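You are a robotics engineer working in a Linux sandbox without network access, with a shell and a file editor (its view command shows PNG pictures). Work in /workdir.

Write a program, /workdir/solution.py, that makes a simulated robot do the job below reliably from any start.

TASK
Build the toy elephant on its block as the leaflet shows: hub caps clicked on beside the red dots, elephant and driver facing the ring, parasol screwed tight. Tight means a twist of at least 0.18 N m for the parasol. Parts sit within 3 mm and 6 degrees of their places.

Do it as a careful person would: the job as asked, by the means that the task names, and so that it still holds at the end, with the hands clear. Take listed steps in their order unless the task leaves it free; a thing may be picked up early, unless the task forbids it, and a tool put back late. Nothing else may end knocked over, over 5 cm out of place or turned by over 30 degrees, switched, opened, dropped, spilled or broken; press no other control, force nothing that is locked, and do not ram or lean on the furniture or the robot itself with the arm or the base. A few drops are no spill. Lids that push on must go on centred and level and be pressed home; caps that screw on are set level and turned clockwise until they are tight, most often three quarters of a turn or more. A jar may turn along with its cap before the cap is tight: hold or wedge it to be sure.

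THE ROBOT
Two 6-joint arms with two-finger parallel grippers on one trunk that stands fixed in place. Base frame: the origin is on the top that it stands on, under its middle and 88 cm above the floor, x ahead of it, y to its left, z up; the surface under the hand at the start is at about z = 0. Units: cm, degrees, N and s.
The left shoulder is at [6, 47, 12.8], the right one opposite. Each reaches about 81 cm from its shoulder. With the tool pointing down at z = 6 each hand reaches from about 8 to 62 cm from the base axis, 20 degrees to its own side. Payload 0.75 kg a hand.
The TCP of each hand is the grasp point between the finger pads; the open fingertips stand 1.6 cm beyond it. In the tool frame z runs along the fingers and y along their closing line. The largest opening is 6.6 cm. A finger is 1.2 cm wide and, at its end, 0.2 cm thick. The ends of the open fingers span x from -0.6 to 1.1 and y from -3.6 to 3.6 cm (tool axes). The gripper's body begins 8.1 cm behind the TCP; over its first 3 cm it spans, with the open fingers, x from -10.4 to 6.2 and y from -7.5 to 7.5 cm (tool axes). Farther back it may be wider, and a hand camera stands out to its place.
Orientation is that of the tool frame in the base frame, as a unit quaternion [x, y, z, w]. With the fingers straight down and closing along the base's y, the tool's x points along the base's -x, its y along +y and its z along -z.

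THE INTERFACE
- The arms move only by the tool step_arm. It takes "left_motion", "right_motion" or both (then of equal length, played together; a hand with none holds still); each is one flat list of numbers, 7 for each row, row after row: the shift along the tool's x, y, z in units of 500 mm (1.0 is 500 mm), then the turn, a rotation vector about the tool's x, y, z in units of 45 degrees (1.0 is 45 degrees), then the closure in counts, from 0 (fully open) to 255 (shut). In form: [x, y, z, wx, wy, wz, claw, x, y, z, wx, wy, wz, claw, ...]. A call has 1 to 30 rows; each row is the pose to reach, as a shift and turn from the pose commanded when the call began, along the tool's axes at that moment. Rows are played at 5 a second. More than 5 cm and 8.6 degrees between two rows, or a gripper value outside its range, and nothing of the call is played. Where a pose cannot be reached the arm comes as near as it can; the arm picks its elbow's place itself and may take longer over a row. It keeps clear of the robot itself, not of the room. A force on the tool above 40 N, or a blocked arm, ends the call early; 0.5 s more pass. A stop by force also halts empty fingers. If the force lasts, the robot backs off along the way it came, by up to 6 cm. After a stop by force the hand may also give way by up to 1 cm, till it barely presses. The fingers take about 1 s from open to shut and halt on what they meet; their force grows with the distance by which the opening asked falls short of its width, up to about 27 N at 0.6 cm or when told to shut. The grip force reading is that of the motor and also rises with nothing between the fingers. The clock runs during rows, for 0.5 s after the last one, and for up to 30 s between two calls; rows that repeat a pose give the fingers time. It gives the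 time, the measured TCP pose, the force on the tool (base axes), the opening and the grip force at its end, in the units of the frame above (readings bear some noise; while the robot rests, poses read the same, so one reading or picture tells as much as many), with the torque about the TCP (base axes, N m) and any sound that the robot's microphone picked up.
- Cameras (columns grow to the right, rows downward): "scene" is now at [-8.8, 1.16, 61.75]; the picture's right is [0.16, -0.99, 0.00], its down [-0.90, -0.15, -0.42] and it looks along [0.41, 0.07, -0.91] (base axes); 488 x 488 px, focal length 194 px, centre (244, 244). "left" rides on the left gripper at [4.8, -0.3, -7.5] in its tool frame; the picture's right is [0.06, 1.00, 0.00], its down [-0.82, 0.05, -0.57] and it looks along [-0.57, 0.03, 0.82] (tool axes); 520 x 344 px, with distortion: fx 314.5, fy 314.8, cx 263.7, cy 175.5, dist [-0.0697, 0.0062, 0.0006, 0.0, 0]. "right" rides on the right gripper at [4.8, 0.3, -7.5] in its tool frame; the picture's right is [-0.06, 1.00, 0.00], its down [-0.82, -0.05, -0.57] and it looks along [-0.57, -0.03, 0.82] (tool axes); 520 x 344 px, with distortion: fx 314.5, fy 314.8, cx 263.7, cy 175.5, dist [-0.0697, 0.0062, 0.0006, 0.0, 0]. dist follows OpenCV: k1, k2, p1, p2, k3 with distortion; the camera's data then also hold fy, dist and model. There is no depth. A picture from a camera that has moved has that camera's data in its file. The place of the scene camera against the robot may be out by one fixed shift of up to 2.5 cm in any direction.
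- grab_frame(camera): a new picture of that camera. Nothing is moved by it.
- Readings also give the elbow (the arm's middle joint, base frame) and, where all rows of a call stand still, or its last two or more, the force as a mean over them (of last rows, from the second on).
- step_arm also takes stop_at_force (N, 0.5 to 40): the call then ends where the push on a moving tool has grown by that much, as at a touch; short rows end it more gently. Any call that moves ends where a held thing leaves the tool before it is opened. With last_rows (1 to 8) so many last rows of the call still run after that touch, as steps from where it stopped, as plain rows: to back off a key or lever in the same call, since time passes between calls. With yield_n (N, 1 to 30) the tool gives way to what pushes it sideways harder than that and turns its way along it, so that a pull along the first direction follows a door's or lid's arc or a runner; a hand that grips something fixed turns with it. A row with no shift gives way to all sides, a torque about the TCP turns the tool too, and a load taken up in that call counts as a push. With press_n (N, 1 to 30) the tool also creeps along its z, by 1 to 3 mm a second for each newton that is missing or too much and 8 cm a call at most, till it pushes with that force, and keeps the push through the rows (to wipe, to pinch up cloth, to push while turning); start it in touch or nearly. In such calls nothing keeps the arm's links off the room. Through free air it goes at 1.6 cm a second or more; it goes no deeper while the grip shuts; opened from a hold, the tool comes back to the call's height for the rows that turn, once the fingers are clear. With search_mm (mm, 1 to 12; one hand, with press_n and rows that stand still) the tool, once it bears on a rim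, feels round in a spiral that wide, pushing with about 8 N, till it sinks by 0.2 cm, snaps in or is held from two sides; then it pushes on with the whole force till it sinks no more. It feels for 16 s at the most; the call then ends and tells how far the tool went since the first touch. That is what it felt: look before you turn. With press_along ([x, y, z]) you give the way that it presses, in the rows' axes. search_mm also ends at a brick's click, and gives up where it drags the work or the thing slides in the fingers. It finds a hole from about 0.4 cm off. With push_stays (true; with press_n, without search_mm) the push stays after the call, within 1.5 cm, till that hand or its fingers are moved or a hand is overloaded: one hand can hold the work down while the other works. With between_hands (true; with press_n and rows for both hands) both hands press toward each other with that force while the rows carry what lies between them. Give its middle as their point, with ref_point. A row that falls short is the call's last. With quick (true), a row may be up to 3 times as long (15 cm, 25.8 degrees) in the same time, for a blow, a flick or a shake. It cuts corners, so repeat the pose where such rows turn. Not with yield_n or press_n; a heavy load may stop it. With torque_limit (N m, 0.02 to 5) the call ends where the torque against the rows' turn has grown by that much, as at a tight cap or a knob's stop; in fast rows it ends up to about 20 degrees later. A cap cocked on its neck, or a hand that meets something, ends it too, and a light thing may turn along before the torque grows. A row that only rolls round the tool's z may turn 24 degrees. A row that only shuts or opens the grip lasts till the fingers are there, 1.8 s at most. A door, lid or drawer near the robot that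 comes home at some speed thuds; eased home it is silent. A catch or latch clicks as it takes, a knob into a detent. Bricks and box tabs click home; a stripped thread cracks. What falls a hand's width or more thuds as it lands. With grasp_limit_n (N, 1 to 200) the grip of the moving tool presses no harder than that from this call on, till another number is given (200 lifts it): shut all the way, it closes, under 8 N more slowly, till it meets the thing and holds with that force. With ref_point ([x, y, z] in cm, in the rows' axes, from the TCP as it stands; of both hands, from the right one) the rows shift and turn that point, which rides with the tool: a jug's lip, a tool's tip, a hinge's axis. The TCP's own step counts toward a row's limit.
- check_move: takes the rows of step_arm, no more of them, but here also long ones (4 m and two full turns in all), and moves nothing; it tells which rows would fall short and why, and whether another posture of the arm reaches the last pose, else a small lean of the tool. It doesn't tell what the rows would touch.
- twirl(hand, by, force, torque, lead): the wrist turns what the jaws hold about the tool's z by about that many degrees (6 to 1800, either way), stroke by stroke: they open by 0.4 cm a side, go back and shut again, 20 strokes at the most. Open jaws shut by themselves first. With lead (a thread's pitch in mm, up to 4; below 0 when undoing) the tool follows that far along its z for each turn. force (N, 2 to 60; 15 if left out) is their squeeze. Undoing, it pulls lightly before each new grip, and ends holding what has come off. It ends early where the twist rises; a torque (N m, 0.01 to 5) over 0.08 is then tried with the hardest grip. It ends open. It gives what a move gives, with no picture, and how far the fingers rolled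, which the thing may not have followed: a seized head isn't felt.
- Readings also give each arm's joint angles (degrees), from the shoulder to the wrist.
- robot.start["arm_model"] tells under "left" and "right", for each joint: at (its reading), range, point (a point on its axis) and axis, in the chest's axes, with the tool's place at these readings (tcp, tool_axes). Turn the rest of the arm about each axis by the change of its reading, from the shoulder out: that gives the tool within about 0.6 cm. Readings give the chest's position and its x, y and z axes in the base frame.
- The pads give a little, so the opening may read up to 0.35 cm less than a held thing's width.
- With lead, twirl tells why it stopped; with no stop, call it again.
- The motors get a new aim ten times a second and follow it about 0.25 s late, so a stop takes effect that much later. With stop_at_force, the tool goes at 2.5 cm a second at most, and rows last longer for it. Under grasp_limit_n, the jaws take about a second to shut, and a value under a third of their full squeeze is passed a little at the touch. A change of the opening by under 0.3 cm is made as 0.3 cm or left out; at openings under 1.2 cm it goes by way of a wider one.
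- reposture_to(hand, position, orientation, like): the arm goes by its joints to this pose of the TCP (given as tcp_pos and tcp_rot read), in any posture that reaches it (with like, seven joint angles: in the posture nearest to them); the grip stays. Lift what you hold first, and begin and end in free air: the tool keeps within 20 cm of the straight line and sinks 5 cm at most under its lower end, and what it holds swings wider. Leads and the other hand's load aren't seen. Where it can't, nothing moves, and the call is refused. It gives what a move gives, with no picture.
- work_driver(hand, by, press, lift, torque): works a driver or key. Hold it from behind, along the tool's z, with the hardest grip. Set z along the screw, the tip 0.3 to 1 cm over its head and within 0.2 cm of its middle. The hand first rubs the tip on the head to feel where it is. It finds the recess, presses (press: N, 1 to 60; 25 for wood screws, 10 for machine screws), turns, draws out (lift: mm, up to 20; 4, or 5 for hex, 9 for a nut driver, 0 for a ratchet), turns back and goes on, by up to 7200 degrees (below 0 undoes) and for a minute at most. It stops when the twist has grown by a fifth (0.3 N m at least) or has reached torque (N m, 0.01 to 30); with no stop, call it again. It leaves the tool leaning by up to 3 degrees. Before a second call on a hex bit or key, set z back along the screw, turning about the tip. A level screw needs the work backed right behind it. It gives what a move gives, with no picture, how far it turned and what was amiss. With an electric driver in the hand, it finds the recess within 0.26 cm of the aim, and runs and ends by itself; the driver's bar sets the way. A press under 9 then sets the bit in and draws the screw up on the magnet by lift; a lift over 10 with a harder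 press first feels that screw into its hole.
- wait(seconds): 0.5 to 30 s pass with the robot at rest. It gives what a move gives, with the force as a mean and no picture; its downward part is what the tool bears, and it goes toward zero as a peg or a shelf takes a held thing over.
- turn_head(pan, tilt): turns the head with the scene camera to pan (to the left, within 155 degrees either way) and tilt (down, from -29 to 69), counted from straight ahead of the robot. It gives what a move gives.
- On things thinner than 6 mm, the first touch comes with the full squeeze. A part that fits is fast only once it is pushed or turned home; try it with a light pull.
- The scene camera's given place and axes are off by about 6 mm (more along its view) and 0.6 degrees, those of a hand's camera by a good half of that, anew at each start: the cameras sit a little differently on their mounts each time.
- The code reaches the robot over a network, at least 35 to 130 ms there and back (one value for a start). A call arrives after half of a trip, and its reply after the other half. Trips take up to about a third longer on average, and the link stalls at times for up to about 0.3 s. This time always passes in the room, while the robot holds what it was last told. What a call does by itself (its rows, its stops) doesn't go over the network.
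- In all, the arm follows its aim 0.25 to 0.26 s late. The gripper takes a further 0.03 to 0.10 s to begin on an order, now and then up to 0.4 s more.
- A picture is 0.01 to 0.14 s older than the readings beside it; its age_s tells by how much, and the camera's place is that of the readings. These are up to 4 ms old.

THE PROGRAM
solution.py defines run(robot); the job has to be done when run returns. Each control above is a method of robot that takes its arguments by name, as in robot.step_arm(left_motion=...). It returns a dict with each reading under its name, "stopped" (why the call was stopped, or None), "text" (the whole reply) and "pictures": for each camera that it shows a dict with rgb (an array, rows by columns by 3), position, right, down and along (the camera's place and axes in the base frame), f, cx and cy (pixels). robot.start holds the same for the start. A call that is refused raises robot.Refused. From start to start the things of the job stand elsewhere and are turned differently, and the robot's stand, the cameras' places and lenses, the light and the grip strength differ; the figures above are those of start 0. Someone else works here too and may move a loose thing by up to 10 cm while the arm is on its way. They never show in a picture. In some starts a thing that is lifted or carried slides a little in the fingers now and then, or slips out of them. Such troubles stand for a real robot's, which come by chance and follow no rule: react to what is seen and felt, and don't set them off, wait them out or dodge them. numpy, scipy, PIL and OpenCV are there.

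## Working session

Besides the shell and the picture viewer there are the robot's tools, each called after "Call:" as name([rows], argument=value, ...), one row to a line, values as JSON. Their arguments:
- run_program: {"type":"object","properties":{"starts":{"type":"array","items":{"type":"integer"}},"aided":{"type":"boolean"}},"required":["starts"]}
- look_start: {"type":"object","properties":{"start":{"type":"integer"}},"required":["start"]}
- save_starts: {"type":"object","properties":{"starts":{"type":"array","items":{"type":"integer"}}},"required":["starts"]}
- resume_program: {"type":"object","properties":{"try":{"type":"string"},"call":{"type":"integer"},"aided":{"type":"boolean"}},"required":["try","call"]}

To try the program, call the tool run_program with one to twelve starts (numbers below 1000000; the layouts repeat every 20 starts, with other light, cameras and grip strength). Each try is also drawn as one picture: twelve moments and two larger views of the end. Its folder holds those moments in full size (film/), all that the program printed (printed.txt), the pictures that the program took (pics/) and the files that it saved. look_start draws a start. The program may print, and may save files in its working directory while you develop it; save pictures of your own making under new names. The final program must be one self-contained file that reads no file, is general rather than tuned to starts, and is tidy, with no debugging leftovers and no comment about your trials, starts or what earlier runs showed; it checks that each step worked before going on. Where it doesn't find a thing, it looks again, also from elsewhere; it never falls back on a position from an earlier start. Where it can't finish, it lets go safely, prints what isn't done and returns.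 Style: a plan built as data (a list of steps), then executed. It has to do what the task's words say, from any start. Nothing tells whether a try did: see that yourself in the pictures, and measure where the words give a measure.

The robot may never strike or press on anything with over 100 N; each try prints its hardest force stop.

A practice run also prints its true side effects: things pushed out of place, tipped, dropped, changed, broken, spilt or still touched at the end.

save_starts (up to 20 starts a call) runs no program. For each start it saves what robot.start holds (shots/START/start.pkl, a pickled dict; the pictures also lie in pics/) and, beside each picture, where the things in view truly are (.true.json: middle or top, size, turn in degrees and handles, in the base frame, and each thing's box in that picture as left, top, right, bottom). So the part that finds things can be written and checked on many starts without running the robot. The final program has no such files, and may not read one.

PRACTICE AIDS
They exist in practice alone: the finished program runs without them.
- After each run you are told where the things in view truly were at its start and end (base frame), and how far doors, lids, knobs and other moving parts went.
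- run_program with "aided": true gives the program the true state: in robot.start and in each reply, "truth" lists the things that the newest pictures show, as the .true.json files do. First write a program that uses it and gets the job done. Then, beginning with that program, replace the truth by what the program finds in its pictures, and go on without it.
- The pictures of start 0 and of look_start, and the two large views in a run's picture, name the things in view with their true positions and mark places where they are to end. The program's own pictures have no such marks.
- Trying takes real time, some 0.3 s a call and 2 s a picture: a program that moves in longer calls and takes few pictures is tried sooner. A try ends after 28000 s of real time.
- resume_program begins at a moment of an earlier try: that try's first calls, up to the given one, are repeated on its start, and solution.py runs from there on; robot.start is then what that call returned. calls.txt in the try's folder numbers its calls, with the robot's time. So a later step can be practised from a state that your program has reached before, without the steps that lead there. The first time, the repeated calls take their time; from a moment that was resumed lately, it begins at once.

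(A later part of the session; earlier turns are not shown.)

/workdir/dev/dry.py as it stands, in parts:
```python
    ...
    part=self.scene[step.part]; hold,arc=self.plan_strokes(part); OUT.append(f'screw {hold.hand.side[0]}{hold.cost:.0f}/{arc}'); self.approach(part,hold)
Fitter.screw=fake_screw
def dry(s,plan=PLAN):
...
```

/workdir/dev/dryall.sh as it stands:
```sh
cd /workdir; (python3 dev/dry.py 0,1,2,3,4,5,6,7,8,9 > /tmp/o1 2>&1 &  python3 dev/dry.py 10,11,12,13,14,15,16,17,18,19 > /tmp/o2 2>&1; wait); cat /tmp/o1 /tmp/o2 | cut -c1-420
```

```bash
cd /workdir; cat src/l_builder.py src/m_plan.py
```

```text
# ---------------------------------------------------------------- carrying out a plan

TRIES = 7


class Builder(Fitter):
    """Works through the steps in their order, checks each, and makes good what goes wrong."""

    def __init__(self, robot, plan):
        super().__init__(robot, plan)
        self.done = set()

    def sits(self, step, proud=0.25):
        left, aside, turned = self.misfit(step)
        return self.is_on(step) and left < proud and norm(aside) < 0.3 and turned < 6

    def inspect(self, step):
        """Looks at a fitted part from its side; one that is gone counts as lost."""
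        part = self.scene[step.part]
        hand = self.eyes.go_and_see(part.middle, 17 + part.shape.radius, 45, self.way_in(step), self.scene.family(part))
        self.scene.loosen(part, spread_of((0.03, 0.03, 0.1), (0.5, 0.5, 2)))
        part.confirmed = not hand or self.eyes.look(hand, {part: SLIDE}).get(part) is not False
        if not part.confirmed:
            self.done -= {member.name for member in self.scene.family(part)}
            self.scene.forget(part)

    def take_stock(self):
        """Looks again at all that is in doubt; gives the next step, if there is one."""
        if self.scene.heard("pop"):
            self.done -= {name for name, step in self.steps.items() if step.finish == "click"}
            raise Trouble("something was heard to come loose")
        self.eyes.survey()
        for step in self.steps.values():
            if self.is_on(step) and not self.scene[step.part].confirmed:
                self.inspect(step)
                if not self.is_on(step):
                    self.eyes.survey()
        return next((step for step in self.steps.values() if step.part not in self.done), None)

    def leave(self, hand, step):
        """Lets go of a part that holds on its base."""
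        if step.finish == "click":
            self.done.add(step.part)
        self.let_go(hand, self.scene[step.base])

    def tighten(self, step):
        """Screws a part tight; if that drags round the part that it clamps, turns that back and tightens anew."""
        clamped = self.steps[step.clamps]
        self.screw(step)
        self.scene.loosen(self.scene[clamped.part], spread_of(0.05, (0.5, 0.5, 4)))
        self.inspect(step)
        if self.misfit(clamped).turned > 5.5 and self.turn_back(clamped):
            self.screw(step)

    def carry_out(self, step):
        part, was_on = self.scene[step.part], self.is_on(step)
        if step.finish == "click" or not self.sits(step, step.proud):
            hand = self.fetch(step)
            loose = not was_on or self.withdraw(hand, step)
            if loose:
                self.mate(hand, step)
            self.leave(hand, step)
            if loose and step.backed:
                self.unbrace(hand.other, self.steps[step.base])
            self.scene.loosen(part, spread_of(0.08, 1))
            if not self.eyes.look(hand, {part: SLIDE}).get(part) or not self.sits(step, step.proud):
                self.inspect(step)
            if not self.sits(step, step.proud) and step.part not in self.done:
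                raise Trouble(f"the {part.name} does not sit in its place")
        if step.finish == "screw":
            self.tighten(step)
        self.done.add(step.part)
        for hand in self.hands:
            hand.mishaps.clear()

    def note_loss(self, hand):
        """Takes a thing that has left the fingers to be on its base, back where it came from, or lost."""
        scene, thing = self.scene, hand.held
        step, nest = self.steps[thing.name], NESTS.get(thing.name)
        hand.held, thing.confirmed = None, False
        for pose in (thing.last_seen, thing.pose):
            scene.reset(thing, None, pose, SLIDE)
            left, aside, _ = self.misfit(step)
            left *= self.way_in(step)[2] > -0.9
            if norm(aside) < 0.6 and left < step.travel:
                return scene.reset(thing, scene[step.base], shift(-step.way * left) @ step.seat, spread_of(0.15, 2))
            if nest and norm((pose - scene[nest[0]].pose @ nest[1])[:2, 3]) < 2.5:
                return scene.reset(thing, scene[nest[0]], nest[1], 4 * spread_of(*nest[2:]))
        scene.forget(thing)

    def free_hands(self):
        """Gets both hands empty and out of the work."""
        for hand in self.hands:
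            if hand.held and hand.held.name in FIXTURES:
                self.let_go(hand)
            if hand.holds():
                step = self.steps[hand.held.name]
                left, aside, _ = self.misfit(step, step.tip)
                if left < step.travel + HOVER / 2 and norm(aside) < 1.5 and not self.withdraw(hand, step):
                    self.leave(hand, step)
            if hand.held and not hand.holds():
                self.note_loss(hand)
        for hand in sorted(self.hands, key=Hand.holds):
            if hand.held:
                self.set_aside(hand)
            hand.retreat()

    def give_up(self, hand):
        """Lowers what a hand still holds until it touches, lets go of it and backs off."""
        with suppress(Trouble):
            if hand.held:
                drop = min(apply(hand.held.pose, hand.held.shape.vertices)[:, 2].min(), hand.tool.pose[2, 3] - 1)
                hand.glide(shift(0, 0, -drop) @ hand.tool.pose, 0.15, free=False, stop_at_force=10)
        with suppress(Trouble):
            if hand.held:
                self.let_go(hand)
            hand.retreat()

    def doubt(self, step):
        """Marks a part and its fixture to be looked at again, and the hands' postures to be avoided."""
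        for hand in self.hands:
            hand.mishaps.append(hand.joints)
        part = self.scene[step.part]
        part.confirmed = False
        if part.parent in map(self.scene.__getitem__, FIXTURES):
            part.parent.confirmed = False

    def look_over(self):
        """Tells whether all the parts are still there."""
        for step in self.steps.values():
            if self.is_on(step):
                self.inspect(step)
        return len(self.done) == len(self.steps)

    def build(self):
        """Tells what is not done in the end."""
        step, setbacks = None, Counter()
        for hand in self.hands:
            hand.take_aim(PARKED, like=np.insert(PARKED, 2, 0).tolist())
        while max(setbacks.values(), default=0) < TRIES:
            try:
                self.free_hands()
                step = self.take_stock()
                if step:
                    self.carry_out(step)
                elif self.look_over():
                    break
            except Trouble as trouble:
                print(f"Setback: {trouble}.")
                setbacks[step and step.part] += 1
                if step:
                    self.doubt(step)
        try:
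            self.free_hands()
        except Trouble:
            for hand in self.hands:
                self.give_up(hand)
        return [name for name, step in self.steps.items() if name not in self.done or not self.sits(step, 0.3)]


# ---------------------------------------------------------------- the plan

PLAN = [
    *(Step(f"{end} axle", "cart", shift(4.42 * sign, 3.7, -1.35) @ rx(90), -Y, 8.35, (0, 0, 8.87), gap=-0.4, proud=0.8)
      for end, sign in ENDS.items()),
    *(Step(f"{end} wheel", f"{end} axle", shift(0, 0, 7.42), -Z, 1.95, (0, 0, -0.5), backed=True, proud=0.4)
      for end in ENDS),
    *(Step(f"{end} cap", f"{end} axle", shift(0, 0, 7.97), -Z, 0.9, (0, 0, 0), backed=True, finish="click")
      for end in ENDS),
    Step("elephant", "cart", shift(0.19, 0, 0), -Z, 0.5, (0, 0, -0.5)),
    Step("saddle", "elephant", shift(0.1, 0, 7.83), -Z, 1.52, (0, 0, 0), askew=2),
    Step("seat", "elephant", shift(0.1, 0, 8.1), -Z, 1.25, (0, 0, 0)),
    Step("driver", "elephant", shift(-4.83, 0, 8.4), -Z, 0.68, (0, 0, 0), keyed=True),
    Step("parasol", "elephant", shift(0.12, 0, 8.45), -Z, 0.91, (0, 0, 0), proud=0.58, finish="screw",
         clamps="saddle"),
]


def run(robot):
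    undone = Builder(robot, PLAN).build()
    print(f"Not done: {', '.join(undone)}." if undone else "The toy elephant is built.")
```

```bash
cd /workdir; cat src/i_grips.py src/j_handling.py
```

```text
# ---------------------------------------------------------------- ways to hold a part

# The fingers close on `middle` along the thing's y axis, turned about z by `facing`, or about x by `roll`. They
# touch it with one of the `pads` (x and z in the tool's frame), the first being best. The tool points along the
# thing's -z axis, turned likewise, and then leans about the closing line, at best by `lean`.
Pinch = namedtuple("Pinch", "middle facing width pads lean leans cost roll", defaults=[0, 0])
RIM_PADS, PADS = [(-0.05, 1.1), (0.05, 1.35)], [(0.3, 0.9), (0.3, 1.35)]
PINCHES = {
    "axle": [Pinch((0, 0, 0), 0, 4.76, RIM_PADS, -120, (-170, -80)), Pinch((0, 0, 0), 0, 4.76, RIM_PADS, 40, (30, 50)),
             *(Pinch((0, 0, 3.5), 0, 0.58, PADS[:1], lean, (lean - 10, lean + 10), 6) for lean in (60, -60))],
    "wheel": [Pinch((0, 0, 0), 0, 4.76, RIM_PADS, 60, (10, 90))],
    "cap": [Pinch((0, 0, 0.78), 0, 1.6, [(0.35, 1.33)], 60, (10, 120)),
            *(Pinch((0, 0, 0.77), 0, 1.53, [(0.35, 1.33)], 0, (0, 0), 3, roll) for roll in (90, -90))],
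    "elephant": [*(Pinch((-0.3, 0, 5.5), facing, 4.92, [(0.3, 0.7)], 0, (-60, 60)) for facing in (0, 180)),
                 *(Pinch((0.1, 0.65 * side, 5.64), 90 + 90 * way * side, 4.4, PADS[1:], 0, (-20, 20), 6, 90 * way)
                   for side in (1, -1) for way in (1, -1))],
    "saddle": [Pinch((0, 0, -1.6), 0, 5.6, PADS, -10, (-130, 130)),
               *(Pinch((0, y, 0), 90, 4.0, PADS[:1], 0, (-30, 30), 4 + abs(y)) for y in (-1, 0, 1)),
               *(Pinch((0, 2.1 * side, -0.5), 90, 4.0, PADS[:1], 45 * side, (-130, 130), 6) for side in (1, -1))],
    "seat": [Pinch((0, 0, 1.86), 0, 4.16, PADS, -10, (-140, 140)),
             Pinch((0, 0, 0.8), 0, 3.72, PADS[1:], 180, (120, 240), 4)],
    "driver": [*(Pinch((0, 0, 0.75), facing, 1.75, [(0.3, 1.3)], 0, (-110, 110), facing / 60) for facing in (0, 180)),
               *(Pinch((-0.35, 0, 0.65), facing, 2.37, [(0.3, 1.3)], 0, (-110, 110), 4) for facing in (90, 270)),
               *(Pinch((0, 0, 3.55), facing, 1.4, [(0.3, 1.25)], 0, (-90, 90), 6) for facing in range(0, 360, 15))],
    "parasol": [Pinch((0, 0, 5.2), 0, 4.8, PADS, -10, (-120, 120))],
    "rest": [Pinch((1.2, y, 2.5), facing, 1.78, PADS[:1], 0, (-30, 30)) for y in (-3.4, 3.4) for facing in (0, 180)],
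    "rack": [Pinch((-3.2, 0, 1.5), facing, 2.36, PADS[1:], 0, (-30, 30)) for facing in (90, 270)],
    "holder": [Pinch((0, 0, 1.3), 0, 6.0, PADS, 0, (-50, 50))],
}
Grip = namedtuple("Grip", "pose middle width cost")
Hold = namedtuple("Hold", "cost hand grip turned")
# How much wider than a thing the fingers are taken to be as they come to it.
PICK_GAP = 0.8


@lru_cache
def grips_of(thing):
    """The ways to hold a thing, each with the tool's pose in the thing's frame."""
    grips = [Grip(shift(pinch.middle) @ rz(pinch.facing) @ rx(pinch.roll) @ ry(lean) @ DOWN @ shift(-x, 0, -z),
                  np.array(pinch.middle, float), pinch.width, pinch.cost + abs(lean - pinch.lean) / 25 + 1.5 * rank)
             for pinch in PINCHES[thing.name.split()[-1]] for rank, (x, z) in enumerate(pinch.pads)
             for lean in range(pinch.leans[0], pinch.leans[1] + 1, 10)]
    return [grip for grip in grips for balls in [np.vstack([HAND_BALLS, finger_balls(grip.width + PICK_GAP)])]
            if (thing.shape.tree.query(apply(grip.pose, balls[:, :3]))[0] > balls[:, 3]).all()]


@lru_cache
def look_alikes(thing):
    """The turns that leave a thing looking the same."""
    turns = [rz(angle) for angle in np.arange(0, 360, 360 / (thing.kind.spins or 36))]
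    return np.array(turns + [rx(180) @ turned for turned in turns if thing.name.endswith("wheel")])


def passage(tools, way):
    """The poses that a tool passes at a thing: there, backed off from it, and along the thing's way out."""
    shares = np.linspace(0, 1, int(norm(way) / 2.5) + 2)[1:]
    return np.array([tools, tools @ shift(0, 0, -STAND_OFF), *(shift(way * share) @ tools for share in shares)])


def hold_costs(hand, tools, opening, way, but, least=0.12):
    """How awkward these tool poses are, with the fingers so far open, on a thing that comes or goes by some shift."""
    joints = hand.joints_to(passage(tools, way))
    costs = np.where(abs(joints - joints[0]).max((0, -1)) < 50, hand.awkwardness(joints).max(0), np.inf)
    room = np.ones(costs.shape)
    for stage in joints:
        left = (costs < np.inf) & (room > least)
        if left.any():
            rooms = hand.clearance(stage[left], min(opening, FULL_OPENING), but=but, most=1.0, alone=True)
            room[left] = np.minimum(room[left], rooms)
    return np.where(room > least, costs + 4 * (1 - room) ** 3, np.inf)


def grip_costs(hand, thing, pose, way, gap, but):
    """The cost of each grip on a thing at some pose, for each of the thing's look-alike turns."""
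    grips = grips_of(thing)
    tools = pose @ look_alikes(thing) @ np.array([grip.pose for grip in grips])[:, None]
    costs, widths = np.empty(tools.shape[:2]), np.array([grip.width for grip in grips])
    for width in set(widths):
        costs[widths == width] = hold_costs(hand, tools[widths == width], width + gap, way, [thing, *but])
    return costs


def best_hold(thing, pick_costs, place_costs=None):
    """The best hand and grip, given each hand's costs where the thing lies and where it is to go."""
    grips, holds = grips_of(thing), []
    for hand, costs in pick_costs.items():
        totals = costs.min(1) + [grip.cost for grip in grips] + (place_costs[hand].min(1) if place_costs else 0)
        best = totals.argmin()
        holds.append(Hold(totals[best], hand, grips[best], look_alikes(thing)[costs[best].argmin()]))
    return min(holds, key=lambda hold: hold.cost)


# ---------------------------------------------------------------- taking things up and putting them down

SLIDE = spread_of(0.3, 6)
CREEP = spread_of(0.015, 0.15)
FIXTURES = ("rest", "rack", "holder")
LIFT = 4 * Z
Stop = namedtuple("Stop", "pose costs extra")
Relay = namedtuple("Relay", "cost hold pose")


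def lane_solids():
    """The space beside the cart through which the axles, wheels and caps come."""
    return [box((-8.5, -11, -3.6), (8.5, 16, 0))]


class Handler:
    """Moves things about on the table."""

    def __init__(self, robot):
        self.scene = Scene()
        self.hands = [Hand(robot, self.scene, side) for side in SIDES]
        self.eyes = Eyes(robot, self.scene)

    def costs_at(self, thing, pose, way=LIFT, gap=PICK_GAP, but=()):
        return {hand: grip_costs(hand, thing, pose, way, gap, but) for hand in self.hands}

    def see(self, hand, thing):
        """Makes sure by a look that a thing still lies where it did."""
        slacks = {thing: spread_of(0.4, 5)}
        if thing.parent and thing.parent.name in FIXTURES:
            slacks[thing.parent] = spread_of((0.4, 0.4, 0.02), (0.1, 0.1, 3))
        if self.eyes.look(hand, slacks).get(thing) is False:
            raise Trouble(f"the {thing.name} is not where it was")

    def watch(self, hand, observer=None):
        """Measures the held thing and all round it."""
        thing = hand.held
        if not hand.holds():
            raise Trouble(f"the {thing.name} has left the fingers")
        pads = apply(inv(thing.local), (0.3, 0, 1))
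        self.scene.loosen(thing, spread_about(pads, CREEP))
        for viewer in filter(None, (hand, observer)):
            self.eyes.look(viewer, {thing: spread_about(pads, SLIDE)})
        thing.last_seen = thing.pose

    def approach(self, thing, hold):
        """Brings the open fingers round a thing."""
        hand, grip = hold.hand, hold.grip
        if hold.cost == np.inf:
            raise Trouble(f"no hand finds a grip on the {thing.name}")

        def tool(back=0.0):
            return thing.pose @ hold.turned @ grip.pose @ shift(0, 0, -back)

        hand.other.park()
        opening = hand.widest_opening(tool(2.2), grip.width, PICK_GAP, [thing])
        hand.travel_to(hand.joints_to(tool(STAND_OFF)), opening=opening)
        self.see(hand, thing)
        hand.settle(tool(2.2), within=0.3)
        self.see(hand, thing)
        hand.grip(hand.widest_opening(tool(), grip.width, PICK_GAP, [thing]))
        hand.settle(tool(), within=0.2, pace=0.2)
        self.see(hand, thing)
        hand.settle(tool(), within=0.13, pace=0.2)

    def grasp(self, thing, hold):
        scene, hand, grip = self.scene, hold.hand, hold.grip
        self.approach(thing, hold)
        hand.grip(0)
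        if abs(hand.opening - grip.width) > 0.45:
            raise Trouble(f"the fingers missed the {thing.name}")
        scene.attach(thing, hand.tool)
        hand.held, hand.width, thing.last_seen = thing, hand.opening, thing.pose
        middle, across = apply(hold.turned, grip.middle), thing.local[1, :3]
        scene.loosen(thing, spread_about(middle, spread_of(0.1, 2.5)))
        scene.constrain(hand.tool, thing, np.r_[across, np.radians(np.cross(middle, across))],
                        -apply(thing.local, middle)[1], 0.05)
        return hand

    def pick(self, thing, hold):
        hand = self.grasp(thing, hold)
        hand.glide(shift(LIFT) @ hand.tool.pose, 0.25)
        self.watch(hand)
        return hand

    def let_go(self, hand, base=None):
        """Opens the fingers and backs off; from then on the thing rides on this base."""
        hand.relax()
        opening = hand.widest_opening(hand.tool.pose, hand.opening, 0.4, [])
        self.scene.attach(hand.held, base)
        hand.held = None
        hand.grip(opening)
        hand.glide(hand.tool.pose @ shift(0, 0, -STAND_OFF), 0.25)

    def best_turn(self, hand, pose, way):
        """Of the held thing's look-alike turns, the one with which it best comes to a pose."""
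        thing = hand.held
        costs = hold_costs(hand, pose @ look_alikes(thing) @ inv(thing.local), hand.opening, way, [], least=-0.05)
        if costs.min() == np.inf:
            raise Trouble(f"the {hand.side} hand cannot bring the {thing.name} there in this grip")
        return look_alikes(thing)[costs.argmin()]

    def put_down(self, hand, pose):
        thing = hand.held
        pose = pose @ self.best_turn(hand, pose, LIFT)
        hand.travel_to(hand.joints_to(shift(0, 0, 3) @ pose @ inv(thing.local)))
        self.watch(hand)
        hand.settle(shift(0, 0, 0.6) @ pose @ inv(thing.local), within=0.2)
        hand.glide(shift(0, 0, -0.15) @ pose @ inv(thing.local), 0.1, free=False)
        self.let_go(hand)
        pose = shift(0, 0, -apply(thing.pose, thing.shape.vertices)[:, 2].min()) @ thing.pose
        self.scene.reset(thing, None, pose, thing.on_table(pose, 0.5, 6) + spread_of(0.05, 2))
        self.see(hand, thing)

    def free_poses(self, thing, up):
        """Poses for a thing on the table, out of the way and with room round them, the most promising first."""
        spins = thing.kind.spins if abs(up[2]) == 1 else 1
        yaws = np.arange(0, 360 / spins, 30) if spins else [0]
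        places = np.array(list(product(np.arange(6, 50, 3.0), np.arange(-39, 40, 3.0), [0])))
        bodies = self.scene.obstacles(self.scene.family(thing)) + [(shape_of(lane_solids), self.scene["cart"].pose)]
        field = room_among(bodies, places + 2 * Z, 0, 20)
        field[apply(inv(self.scene["leaflet"].pose), places)[:, 0] > -10] = 0
        reaches = np.array([norm(places - shoulder * (1, 1, 0), axis=1) for shoulder in SHOULDER.values()])
        worth = np.minimum(field - thing.shape.radius, 5) - 0.4 * np.maximum(reaches - 50, 0).max(0) \
            - 0.5 * np.maximum(28 - reaches, 0).max(0)
        taken, balls = [], shape_balls(thing.shape)
        for room, k in product((1.8, 1.0), np.argsort(-worth)):
            if field[k] > 3 and all(norm(places[k] - place) > 6 for place in taken):
                poses = [shift(places[k]) @ rz(yaw) @ thing.resting(up) for yaw in yaws]
                poses = [pose for pose in poses if room_among(bodies, apply(pose, balls[:, :3]), 0, 3).min() > room]
                if poses:
                    taken.append(places[k])
                    yield poses

    def set_aside(self, hand):
        """Puts the held thing down at the first free place to which the hand can bring it."""
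        thing = hand.held
        for up, drop in product([*thing.kind.ups, thing.pose[2, :3]], (0, 0.4, 1.0)):
            for pose in chain(*islice(self.free_poses(thing, up), 8)):
                tools = shift(0, 0, drop) @ pose @ look_alikes(thing) @ inv(thing.local)
                if hold_costs(hand, tools, hand.opening + PICK_GAP, LIFT, []).min() < 12:
                    return self.put_down(hand, shift(0, 0, drop) @ pose)
        raise Trouble(f"there is no place to put the {thing.name} down")

    def plan_relay(self, thing, pick_costs, place_costs):
        """Where to put a thing down so that it can be taken anew, for its place or for further stops on its way."""
        stops, best = [], Relay(np.inf, None, None)

        def onward(stop):
            return stop.extra + best_hold(thing, stop.costs, place_costs).cost

        def by_way_of(stop):
            hold = best_hold(thing, pick_costs, stop.costs)
            return Relay(hold.cost + onward(stop), hold, stop.pose)

        for rank, up in enumerate(thing.kind.ups):
            for count, poses in enumerate(islice(self.free_poses(thing, up), 5 if rank else 14)):
                stops += [Stop(pose, self.costs_at(thing, pose), 2 * rank) for pose in poses]
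                best = min(best, *map(by_way_of, stops[-len(poses):]), key=attrgetter("cost"))
                if best.cost < 2 + count + 2 * rank:
                    return best
        for _ in range(2):
            if stops and best.cost == np.inf:
                place_costs = {hand: np.hstack([stop.costs[hand] + onward(stop) for stop in stops]) for hand in self.hands}
                best = min(map(by_way_of, stops), key=attrgetter("cost"))
        return best

    def relay(self, thing, place_costs, unless=np.inf):
        """Puts a thing down where it can be taken in a better grip, unless that costs too much; tells if it did."""
        cost, hold, pose = self.plan_relay(thing, self.costs_at(thing, thing.pose), place_costs)
        if cost == unless == np.inf:
            raise Trouble(f"no hand finds a way to move the {thing.name}")
        if cost < unless:
            self.put_down(self.pick(thing, hold), pose)
        return cost < unless

    def slide_aside(self, fixture, middles, radii):
        """Slides a fixture just clear of these balls, and never far from where it was found."""
        family = self.scene.family(fixture)
        others = self.scene.obstacles(family)
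        own = np.vstack([apply(member.pose, shape_balls(member.shape)[:, :3]) for member in family])
        for length, way in product((1.5, 2.2, 2.9, 3.6, 4.2), np.c_[circle(16), np.zeros(16)]):
            move = shift(length * way - fixture.slid)
            if room_among([(member.shape, move @ member.pose) for member in family], middles, radii, 1).min() > 0.7 \
                    and room_among(others, apply(move, own), 0, 1).min() > 0.7:
                hold = best_hold(fixture, self.costs_at(fixture, fixture.pose, move[:3, 3], but=family))
                if hold.cost < np.inf:
                    hand, fixture.slid = self.grasp(fixture, hold), length * way
                    hand.glide(move @ hand.tool.pose, 0.15, free=False)
                    self.let_go(hand)
                    self.scene.loosen(fixture, spread_of((0.2, 0.2, 0.1), (1, 1, 2)))
                    return self.see(hand, fixture)
        raise Trouble(f"the {fixture.name} cannot be slid out of the way")
```

```bash
cd /workdir; cat src/k_builder.py
```

```text
# ---------------------------------------------------------------- fitting the parts

# A part goes to `seat` on `base`, the last `travel` cm along `way` (both in the base's frame); `tip` enters first.
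# The fingers need `gap` more room than the part there. With `backed`, the other hand holds the base against the
# push. Once let go, the part may stand `proud` by so much; `finish` tells how it is made fast. A `keyed` part looks
# nearly round but goes on only the right way round. A screw may drag along the part that it `clamps`, which
# is therefore set a little `askew`.
Step = namedtuple("Step", "part base seat way travel tip gap backed proud finish keyed clamps askew",
                  defaults=[0.0, False, 0.25, None, False, None, 0.0])
Misfit = namedtuple("Misfit", "left aside turned")
CART_PLAY = spread_of((0.06, 0.06, 0.01), (0.1, 0.1, 0.7))
HOVER, NEARLY = 0.9, 0.3
FINGERTIPS = np.array(list(product((-0.15, 0.85), (-0.15, 0.15), [1.6])))
THREAD = 1470  # degrees by which the parasol turns until it meets the seat
FREE_TWISTS = [0.05] * 8  # N m that it is taken to need while it runs freely, until more of that is felt
TIGHT, FIRM = 0.4, 0.68  # N m over that
TWIST_RATE = 0.015  # N m that a degree adds on the seat


def twist_needed(turned):
    """More is asked of a twist that comes too early for the seat, or that grows slowly as the parts give."""
    return TIGHT if -70 < turned - THREAD < 55 or turned > THREAD + 170 else FIRM


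class Fitter(Handler):
    """Puts parts in their places."""

    def __init__(self, robot, plan):
        super().__init__(robot)
        self.steps = {step.part: step for step in plan}
        self.screwed, self.twists = 0, list(FREE_TWISTS)

    def is_on(self, step):
        part = self.scene[step.part]
        return part.found and part.parent is self.scene[step.base]

    def base_pose(self, step):
        """Where a step's base is, or will be once it is fitted and pushed home itself."""
        below = self.steps.get(step.base)
        if below and not self.is_on(below):
            return self.seat_pose(below)
        return shift(self.misfit(below).left * self.way_in(below) if step.backed else 0) @ self.scene[step.base].pose

    def seat_pose(self, step, left=0.0):
        return self.base_pose(step) @ shift(-step.way * left) @ step.seat

    def way_in(self, step):
        return self.base_pose(step)[:3, :3] @ step.way

    def way_out(self, step):
        return -(step.travel + HOVER) * self.way_in(step)

    def misfit(self, step, point=(0, 0, 0)):
        """How far a part has yet to go, how a point of it lies off that line, and by how much it is turned."""
        part, seat = self.scene[step.part], self.scene[step.base].pose @ step.seat
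        pose = max((inv(seat) @ part.pose @ turned for turned in look_alikes(part)), key=np.trace)
        off, way = apply(pose, point) - point, step.way @ step.seat[:3, :3]
        aside = seat[:3, :3] @ (off - way * (off @ way))
        return Misfit(-off @ way, aside, norm(twist_of(pose)[3:5 + bool(part.kind.spins)]))

    def place_costs(self, step):
        return self.costs_at(self.scene[step.part], self.seat_pose(step, NEARLY), self.way_out(step), step.gap)

    def clear_way(self, part, pose, way, gap, stays=None):
        """Moves aside what hinders the hand that takes a part to or from a pose."""
        scene = self.scene
        loose = [thing for thing in scene.things.values() if thing.found and thing.parent is None
                 and thing.name not in STEADY and thing not in (part, stays)]
        hold = best_hold(part, self.costs_at(part, pose, way, gap, list(chain(*map(scene.family, loose)))))
        if hold.cost == np.inf:
            raise Trouble(f"no hand reaches the {part.name} or its place")
        plain = best_hold(part, self.costs_at(part, pose, way, gap))
        hold = plain if plain.cost < hold.cost + 2 else hold
        tool = pose @ hold.turned @ hold.grip.pose
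        tools = np.array([shift(way * share) @ tool for share in np.linspace(0, 1, 16)])
        load = (part, inv(hold.grip.pose))
        middles, radii = hold.hand.balls(hold.hand.joints_to(tools), hold.grip.width + PICK_GAP, load)
        for thing in loose:
            bodies = [(member.shape, member.pose) for member in scene.family(thing) if member is not part]
            if room_among(bodies, middles, radii, 1).min() < 0.25:
                if thing.name in FIXTURES:
                    self.slide_aside(thing, middles, radii)
                else:
                    self.relay(thing, self.place_costs(self.steps[thing.name]))

    def withdraw(self, hand, step):
        """Tries the held part with a light pull and, if it comes, draws it off its base; tells whether it came."""
        before = self.misfit(step).left
        hand.glide(shift(-1.1 * self.way_in(step)) @ hand.tool.pose, 0.15)
        self.scene.loosen(self.scene["cart"], CART_PLAY * 4)
        self.watch(hand)
        left = self.misfit(step).left
        if left < before + 0.7:
            return False
        self.scene.heard("pop")
        if left < step.travel + HOVER:
            hand.glide(shift(self.way_out(step) + left * self.way_in(step)) @ hand.tool.pose, 0.2)
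        return True

    def fetch(self, step):
        """Takes a part in a grip with which it can be fitted, and with its way free; gives the hand."""
        part = self.scene[step.part]
        self.clear_way(part, self.seat_pose(step, NEARLY), self.way_out(step), step.gap)
        place_costs = self.place_costs(step)
        if self.is_on(step):
            pick_costs = self.costs_at(part, part.pose, self.way_out(step), step.gap)
            return self.grasp(part, best_hold(part, pick_costs, place_costs))
        for enough in (best_hold(part, place_costs).cost + 6, *[np.inf] * 3):
            if step.keyed:
                self.eyes.study(part)
            if best_hold(part, self.costs_at(part, part.pose)).cost == np.inf:
                self.clear_way(part, part.pose, LIFT, PICK_GAP, stays=part.parent)
            hold = best_hold(part, self.costs_at(part, part.pose), place_costs)
            if hold.cost < enough or not self.relay(part, place_costs, unless=hold.cost - 5):
                break
        return self.pick(part, hold)

    def brace(self, hand, step):
        """Sets a hand's shut fingertips behind a fitted axle's hub; gives a function that pushes there."""
        axle, way = self.scene[step.part], self.way_in(step)
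        grid = np.array(list(product(range(-40, 41, 20), range(30, 71, 10), range(-90, 91, 45))))
        turns = [rz(heading(way) + aside) @ ry(-lean) @ DOWN @ rz(spin) for aside, lean, spin in grid]

        def tool(turned, left):
            reach = FINGERTIPS @ (way @ turned[:3, :3])
            touch = FINGERTIPS[reach > reach.max() - 0.05].mean(0)
            return shift(apply(self.seat_pose(step, left), (0, 0, -0.5))) @ turned @ shift(-touch)

        joints = hand.joints_to(np.array([[tool(turned, left) for turned in turns] for left in (0, 0.6, 4)]))
        room = np.min([hand.clearance(joints[0], 0, but=list(self.scene.things.values()), most=4) - 2,
                       2.5 * hand.clearance(joints[0], 0, but=[axle], alone=True),
                       2.5 * hand.clearance(joints[1], 0, alone=True),
                       hand.clearance(joints[2], FULL_OPENING, most=1.5)], 0)
        costs = hand.awkwardness(joints).max(0) + abs(grid - (0, 50, 0)) @ (0.08, 0.04, 0.02)
        costs += np.where(room > 0.3, 4 * np.maximum(1.5 - room, 0), np.inf)
        if costs.min() == np.inf:
            raise Trouble(f"the {hand.side} hand cannot get behind the {axle.name}")
        turned = turns[costs.argmin()]
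        self.scene.loosen(axle, spread_of((0.02, 0.02, 0.5), 0.2))
        hand.travel_to(hand.joints_to(tool(turned, max(self.misfit(step).left, 0) + 4)), opening=FULL_OPENING)
        self.see(hand, axle)
        nearer = np.array([tool(turned, self.misfit(step).left + gap) for gap in (4, 2.8, 2, 1.2)])
        rooms = hand.clearance(hand.joints_to(nearer), most=1.0, alone=True)
        hand.settle(nearer[np.count_nonzero(np.minimum.accumulate(rooms[1:]) > 0.6)], within=0.2)
        self.see(hand, axle)
        hand.grip(0)
        hand.settle(tool(turned, self.misfit(step).left + 0.8), within=0.2)
        hand.glide(tool(turned, -0.1), 0.12, free=False, force=way * 2)
        depth = (tool(turned, 0) - hand.tool.pose)[:3, 3] @ way
        if depth > 0.6:
            raise Trouble(f"the {axle.name} does not go home")
        if hand.error_at(tool(turned, depth), FINGERTIPS[0])[0] > 0.25:
            hand.settle(tool(turned, depth + 0.4), within=0.15, pace=0.15)

        def back(force):
            hand.glide(tool(turned, depth), 0.12, free=False, force=way * force)
            self.scene.loosen(self.scene["cart"], CART_PLAY * 4)

        back(4)
        spin = rz(heading((inv(step.seat) @ axle.local)[:, 0]))
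        self.scene.reset(axle, axle.parent, step.seat @ spin, spread_about((0, 0, 3.7), spread_of(0.04, (0.6, 0.6, 0))))
        return back

    def unbrace(self, hand, step):
        hand.relax()
        hand.glide(shift(-2.5 * self.way_in(step)) @ hand.tool.pose, 0.25)
        hand.grip(FULL_OPENING)
        self.scene.loosen(self.scene["cart"], CART_PLAY)
        self.eyes.look(hand)

    def mate(self, hand, step):
        """Brings the held part to its place and pushes it on."""
        part, base = hand.held, self.scene[step.base]
        turned = rz(step.askew) @ self.best_turn(hand, self.seat_pose(step, NEARLY), self.way_out(step))
        back, observer, aside = None, None, np.zeros(3)

        def tool(left):
            return shift(aside) @ self.seat_pose(step, left) @ turned @ inv(part.local)

        def line_up(left, within, pace):
            hand.settle(tool(left), apply(part.local @ inv(turned), step.tip), within, pace)
            self.watch(hand, observer)

        def push(left, force=0.0):
            hand.glide(tool(max(left, -0.15)), 0.12, free=False, force=self.way_in(step) * force)
            self.scene.loosen(self.scene["cart"], CART_PLAY)
            self.watch(hand, observer)
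            return self.misfit(step).left

        def enter(offsets):
            """Pushes the tip in; if it butts on the rim, slides it to these offsets round the spot."""
            aside[:] = 0
            line_up(step.travel + 0.3, 0.08, 0.15)
            if norm(self.misfit(step, step.tip).aside) > 0.15:
                line_up(step.travel + 0.3, 0.08, 0.15)
            stall = push(step.travel - 0.6)
            if stall < step.travel - 0.25:
                return True
            middle = -self.misfit(step, step.tip).aside
            for offset in offsets:
                aside[:] = middle + self.seat_pose(step)[:3, :2] @ offset
                if push(stall - 0.45) < stall - 0.27:
                    aside[:] = self.misfit(step, step.tip).aside
                    return True
            return False

        self.scene.heard("snap")
        self.screwed, self.twists = 0, list(FREE_TWISTS)
        hand.travel_to(hand.joints_to(shift(0, 0, 1.5) @ tool(step.travel + HOVER)), 1.2)
        self.watch(hand)
        if step.backed:
            back = self.brace(hand.other, self.steps[step.base])
            self.watch(hand)
        line_up(step.travel + 0.8, 0.2, 0.3)
        for size in (0.2 * step.backed, 0.2, 0.33):
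            if enter([(0, 0), *size * circle(int(32 * size))] if size else []):
                break
            if step.travel < 1.6 and not step.backed and not observer:
                entry = apply(self.seat_pose(step, step.travel), step.tip)
                observer = self.eyes.go_and_see(entry, 19, 35, unit(entry - hand.camera.pose[:3, 3]), [part, base])
        else:
            raise Trouble(f"the {part.name} does not go in")
        for left in np.arange(step.travel - 4.8, -4.4, -4.2):
            push(left)
        if step.finish == "click" and not self.scene.heard("snap"):
            for force in (6, 10, 14, 17, 20):
                back(force + 4)
                if self.scene.heard("snap"):
                    return
                push(self.misfit(step).left - 0.1, force)
                if self.scene.heard("snap"):
                    return
            back(0)
            if self.withdraw(hand, step):
                raise Trouble(f"the {part.name} does not click on")

    def plan_strokes(self, part):
        """The hold, and the arc from there in degrees, with which a hand best turns a part clockwise."""
        grips, turns, options = grips_of(part), look_alikes(part), []
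        for hand, costs in self.costs_at(part, part.pose, Z, 1.2).items():
            for count in range(2, 11, 2):
                worst = np.max([np.roll(costs, k, 1) for k in range(count + 1)], 0)
                totals = worst + 2 * np.array([[grip.cost] for grip in grips]) + 24 / count
                grip, first = np.unravel_index(totals.argmin(), totals.shape)
                options.append((Hold(totals.min(), hand, grips[grip], turns[first]), 10 * count))
        return min(options, key=lambda option: option[0].cost)

    def screw(self, step):
        """Turns a part that stands on its thread, stroke by stroke, until it is tight."""
        part = self.scene[step.part]
        hold, arc = self.plan_strokes(part)
        hand, spin = hold.hand, rz(heading(part.local[:, 0])) @ hold.turned

        def stroke(*span):
            seat = self.seat_pose(step, self.misfit(step).left) @ spin
            return hand.joints_to(np.array([seat @ rz(-angle) @ hold.grip.pose for angle in range(*span)]))

        def twist_missing():
            return twist_needed(self.screwed) - self.twists[-1] + np.median(self.twists)

        def turn_on():
            """Turns through one stroke, in steps that get shorter as the twist grows; tells whether it got tight."""
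            angle = 0
            while angle < arc:
                end = min(angle + 2 * int(np.clip(twist_missing() / TWIST_RATE, 8, 28) / 2), arc)
                if not hand.follow(stroke(angle + 2, end + 1, 2), 1.1, free=False, force=-3 * Z):
                    raise Trouble(f"the {hand.side} hand was stopped as it turned the {part.name}")
                axis, self.screwed, angle = hand.tool.pose[:3, 2], self.screwed + end - angle, end
                self.twists.append(hand.torque @ axis / axis[2])
                if twist_missing() < 0:
                    return True
            return False

        self.approach(part, hold)
        for _ in range(2200 // arc):
            hand.settle(hand.pose_at(stroke(1)[0]), within=0.12)
            hand.grip(0)
            if abs(hand.opening - hold.grip.width) > 0.45:
                raise Trouble(f"the fingers missed the {part.name}")
            tight = turn_on()
            hand.relax()
            hand.grip(FULL_OPENING)
            self.scene.loosen(self.scene["cart"], CART_PLAY)
            self.scene.loosen(part, spread_of((0.02, 0.02, 0.06), (0.3, 0.3, 0)))
            if tight:
                return hand.glide(hand.tool.pose @ shift(0, 0, -STAND_OFF), 0.25)
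            hand.follow(stroke(arc, -1, -2))
            self.see(hand, part)
        raise Trouble(f"the {part.name} does not get tight")

    def turn_back(self, step):
        """Turns a fitted part back into its place, once the cart's play is taken up; tells whether it could."""
        part = self.scene[step.part]
        hold = best_hold(part, self.costs_at(part, part.pose, 0.1 * Z))
        if hold.cost == np.inf:
            return False
        hand = self.grasp(part, hold)
        for _ in range(8):
            self.watch(hand)
            seat = self.seat_pose(step)
            angle = min((heading((inv(part.pose @ turned) @ seat)[:, 0]) for turned in look_alikes(part)), key=abs)
            if abs(angle) < 1.5:
                break
            hand.glide(seat @ rz(np.clip(1.3 * angle, -5, 5)) @ inv(seat) @ hand.tool.pose, 0.15, free=False)
            self.scene.loosen(self.scene["cart"], CART_PLAY * 16)
        self.let_go(hand, self.scene[step.base])
        return True
```

```bash
cd /workdir; sed -i 's/^Fitter.screw=fake_screw/Fitter.screw=fake_screw\nBuilder.tighten=lambda s,st:s.screw(st)/' dev/dry.py; time bash dev/dryall.sh
```

```text
0 66s seat:l1/-40 faxle:l7/-100 eleph:l2/50 raxle:l1/-110 fwhee:r6/60 <l tight 0.02 3.00 glide/settle> <l tight -0.01 3.00 glide/brace> drive:r1/10 rwhee:r5/90 fcap:r5/80 <l tight 0.02 3.00 glide/brace> rcap:r5/-0 rcap:r1/60 eleph:r0/-0 saddl:l8/0 seat:l1/-40 study:True drive:l4/10 paras:r5/-120 screw l2/100 276 155
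1 47s faxle:l3/-100 rest:l0/-0 raxle:l2/-90 fwhee:r5/60 <l tight 0.01 3.00 glide/settle> <l tight -0.00 3.00 glide/brace> rwhee:r5/90 <l tight 0.02 3.00 glide/settle> <l tight -0.04 3.00 glide/brace> fcap:r4/80 <l tight 0.04 3.00 glide/brace> rcap:r5/-0 rcap:r1/60 eleph:l0/-0 saddl:l3/-30 seat:l2/30 study:True drive:r2/10 paras:r0/-10 screw l2/100 248 141
2 34s faxle:l1/-110 raxle:l1/-130 fwhee:r1/70 rwhee:r1/70 fcap:r2/70 <l tight 0.09 3.00 glide/brace> rcap:r3/60 <l tight 0.09 3.00 glide/brace> eleph:l1/-20 saddl:r2/-30 seat:l2/40 study:True drive:r3/-0 paras:r0/-20 screw r4/100 224 131
3 34s rest:l0/-0 faxle:l3/-100 eleph:l0/10 raxle:l1/-110 fwhee:r1/70 rwhee:r2/70 fcap:r2/70 rcap:r3/80 <l tight 0.03 3.00 glide/brace> eleph:l1/10 saddl:l1/-10 seat:l1/-40 study:True drive:r2/-10 paras:r2/-50 screw l2/100 244 141
4 32s faxle:l2/-100 eleph:l1/-30 raxle:l1/-130 fwhee:r1/70 rwhee:r1/60 fcap:r2/70 <l tight 0.09 3.00 glide/brace> rcap:r3/70 <l tight 0.09 3.00 glide/brace> eleph:r1/-20 saddl:r4/-20 seat:l0/-20 study:True drive:r1/-10 paras:r2/-50 screw r4/100 235 137
5 33s saddl:r2/-10 faxle:l2/-110 raxle:l1/-110 fwhee:r1/70 rwhee:r2/60 fcap:r2/70 <l tight 0.09 3.00 glide/brace> rcap:r3/80 <l tight 0.05 3.00 glide/brace> eleph:l1/-20 saddl:r1/-10 seat:l0/-20 study:True drive:r1/-10 paras:r3/-70 screw r4/100 236 137
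6 41s rest:l0/-0 faxle:l5/-110 raxle:l2/-90 fwhee:r3/80 <l tight 0.04 2.43 glide/brace> rwhee:r4/80 fcap:r3/80 <l tight 0.09 3.00 glide/brace> rcap:r7/70 eleph:l0/-0 saddl:l2/-10 seat:l1/-30 study:True drive:r1/10 paras:r2/-50 screw r2/100 228 135
7 32s faxle:l4/-100 eleph:l0/10 raxle:l1/-110 fwhee:r1/70 rwhee:r4/80 <l tight 0.03 2.43 glide/settle> <l tight 0.02 2.43 glide/brace> fcap:r3/80 <l tight 0.03 3.00 glide/brace> rcap:r5/80 <l tight 0.02 3.00 glide/brace> eleph:l1/10 saddl:l1/-10 seat:l1/-20 study:True drive:r3/-20 paras:r4/-110 screw l2/100 237 137
8 32s faxle:l4/-100 eleph:l1/10 raxle:l2/-100 fwhee:r1/70 rwhee:r1/60 fcap:r2/70 <l tight 0.09 3.00 glide/brace> rcap:r2/60 eleph:l1/10 saddl:l3/-30 seat:l0/-10 study:True drive:r2/-10 paras:r4/-100 screw l2/100 236 137
9 33s faxle:l5/-110 eleph:l0/-0 raxle:l2/-100 fwhee:r2/70 rwhee:r2/90 fcap:r3/80 <l tight 0.03 3.00 glide/brace> rcap:r4/80 <l tight 0.03 3.00 glide/brace> eleph:r2/50 saddl:l7/-0 seat:l1/-30 study:True drive:r1/-0 paras:r3/-90 screw r2/100 242 137
10 99s faxle:l2/-100 eleph:l1/-10 raxle:l1/-120 fwhee:r1/80 paras:r2/-70 rwhee:r1/60 fcap:r2/70 <l tight 0.09 3.00 glide/brace> rcap:r3/80 <l tight 0.02 3.00 glide/brace> eleph:r1/-20 saddl:l2/-20 seat:l0/-20 study:True drive:r7/0 study:True drive:r1/-10 paras:l2/30 screw r4/100 269 149
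11 36s faxle:l6/-100 eleph:l0/-0 raxle:l2/-90 fwhee:r3/70 rwhee:r3/60 fcap:r3/80 <l tight -0.03 2.52 glide/brace> <r tight 0.07 0.10 glide/push> <r tight 0.15 0.10 glide/let_go> rcap:r4/80 <l tight 0.02 3.00 glide/brace> eleph:l0/-0 saddl:l6/-20 seat:l0/-10 study:True drive:r1/10 paras:r2/30 screw r2/100 240 137
12 55s rest:l0/-0 faxle:l2/-110 raxle:l3/-100 fwhee:r1/70 drive:r3/-20 rwhee:r1/70 <l tight 0.01 3.00 glide/settle> <l tight -0.01 2.83 glide/brace> <r tight 0.05 -0.49 glide/push> <r tight 0.07 -0.49 glide/let_go> fcap:r3/80 <l tight 0.06 3.00 glide/brace> rcap:r4/80 <l tight 0.07 2.88 glide/brace> eleph:l4/-30 saddl:l5/-30 <l tight -9.00 -9.00 travel_to/mate> <l tight -9.00 -9.00 glide/settle> seat:l1/-30 study:Tru
13 94s faxle:l5/-110 eleph:l0/-0 drive:r4/-30 raxle:l2/-100 fwhee:r3/80 <l tight 0.03 2.40 glide/settle> <l tight 0.01 2.40 glide/brace> rwhee:r4/80 fcap:r4/80 <l tight 0.03 3.00 glide/brace> rcap:r6/80 <l tight 0.03 3.00 glide/brace> eleph:l0/-0 saddl:l1/-10 seat:l1/-20 study:True drive:r7/-7 paras:r3/-80 screw r2/100 253 143
14 32s faxle:l2/-110 eleph:r3/-60 raxle:l1/-130 fwhee:r1/70 rwhee:r1/70 fcap:r3/80 <l tight 0.05 3.00 glide/brace> rcap:r3/80 <l tight 0.02 3.00 glide/brace> eleph:l1/-20 saddl:l2/-30 seat:l0/-20 study:True drive:r1/-10 paras:r3/-70 screw r4/100 237 137
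15 32s rest:l0/-0 faxle:l2/-110 eleph:l1/-20 raxle:l1/-130 fwhee:r1/70 rwhee:r1/70 fcap:r2/70 <l tight 0.09 3.00 glide/brace> rcap:r3/80 <l tight 0.02 3.00 glide/brace> eleph:r1/-20 saddl:l3/30 seat:l0/-20 study:True drive:r1/-10 paras:r2/-50 screw r4/100 244 141
16 38s faxle:l2/-100 eleph:l1/-20 raxle:l1/-120 fwhee:r1/70 rwhee:r3/80 <l tight 0.05 2.43 glide/settle> <l tight 0.02 2.43 glide/brace> fcap:r3/80 <l tight 0.06 3.00 glide/brace> rcap:r4/90 rcap:r1/60 eleph:l1/-20 saddl:l2/-20 seat:l0/-20 study:True drive:r1/-10 paras:r3/-70 screw r4/100 247 143
17 49s faxle:l5/-110 raxle:l2/-100 rack:r2/-0 fwhee:r4/80 <l tight 0.04 2.43 glide/brace> rwhee:r3/90 fcap:r5/80 <l tight 0.10 2.90 glide/brace> rcap:r5/90 rcap:r1/70 <l tight 0.02 3.00 glide/brace> eleph:l0/-10 eleph:r0/-0 rest:l0/-0 saddl:l2/-50 saddl:r2/-30 seat:l0/-20 study:True drive:r1/-0 paras:r3/-80 screw r2/100 285 157
18 33s faxle:l5/-100 eleph:l1/20 raxle:l1/-120 fwhee:r2/70 rwhee:r1/60 fcap:r2/70 rcap:r3/70 <l tight 0.09 3.00 glide/brace> eleph:l1/20 saddl:l3/20 seat:l0/-10 study:True drive:r1/-0 paras:r2/-50 screw l2/100 229 137
19 32s faxle:l6/-100 <l tight 0.09 1.47 glide/settle> eleph:l0/-0 raxle:l3/-100 fwhee:r2/70 rwhee:r4/60 fcap:r3/80 <l tight 0.06 3.00 glide/brace> rcap:r6/60 eleph:l0/-0 saddl:l1/-10 seat:l1/-30 study:True drive:r2/-10 paras:r4/-70 screw r2/100 239 137
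real	8m21.050s
user	14m35.774s
sys	0m7.836s
```

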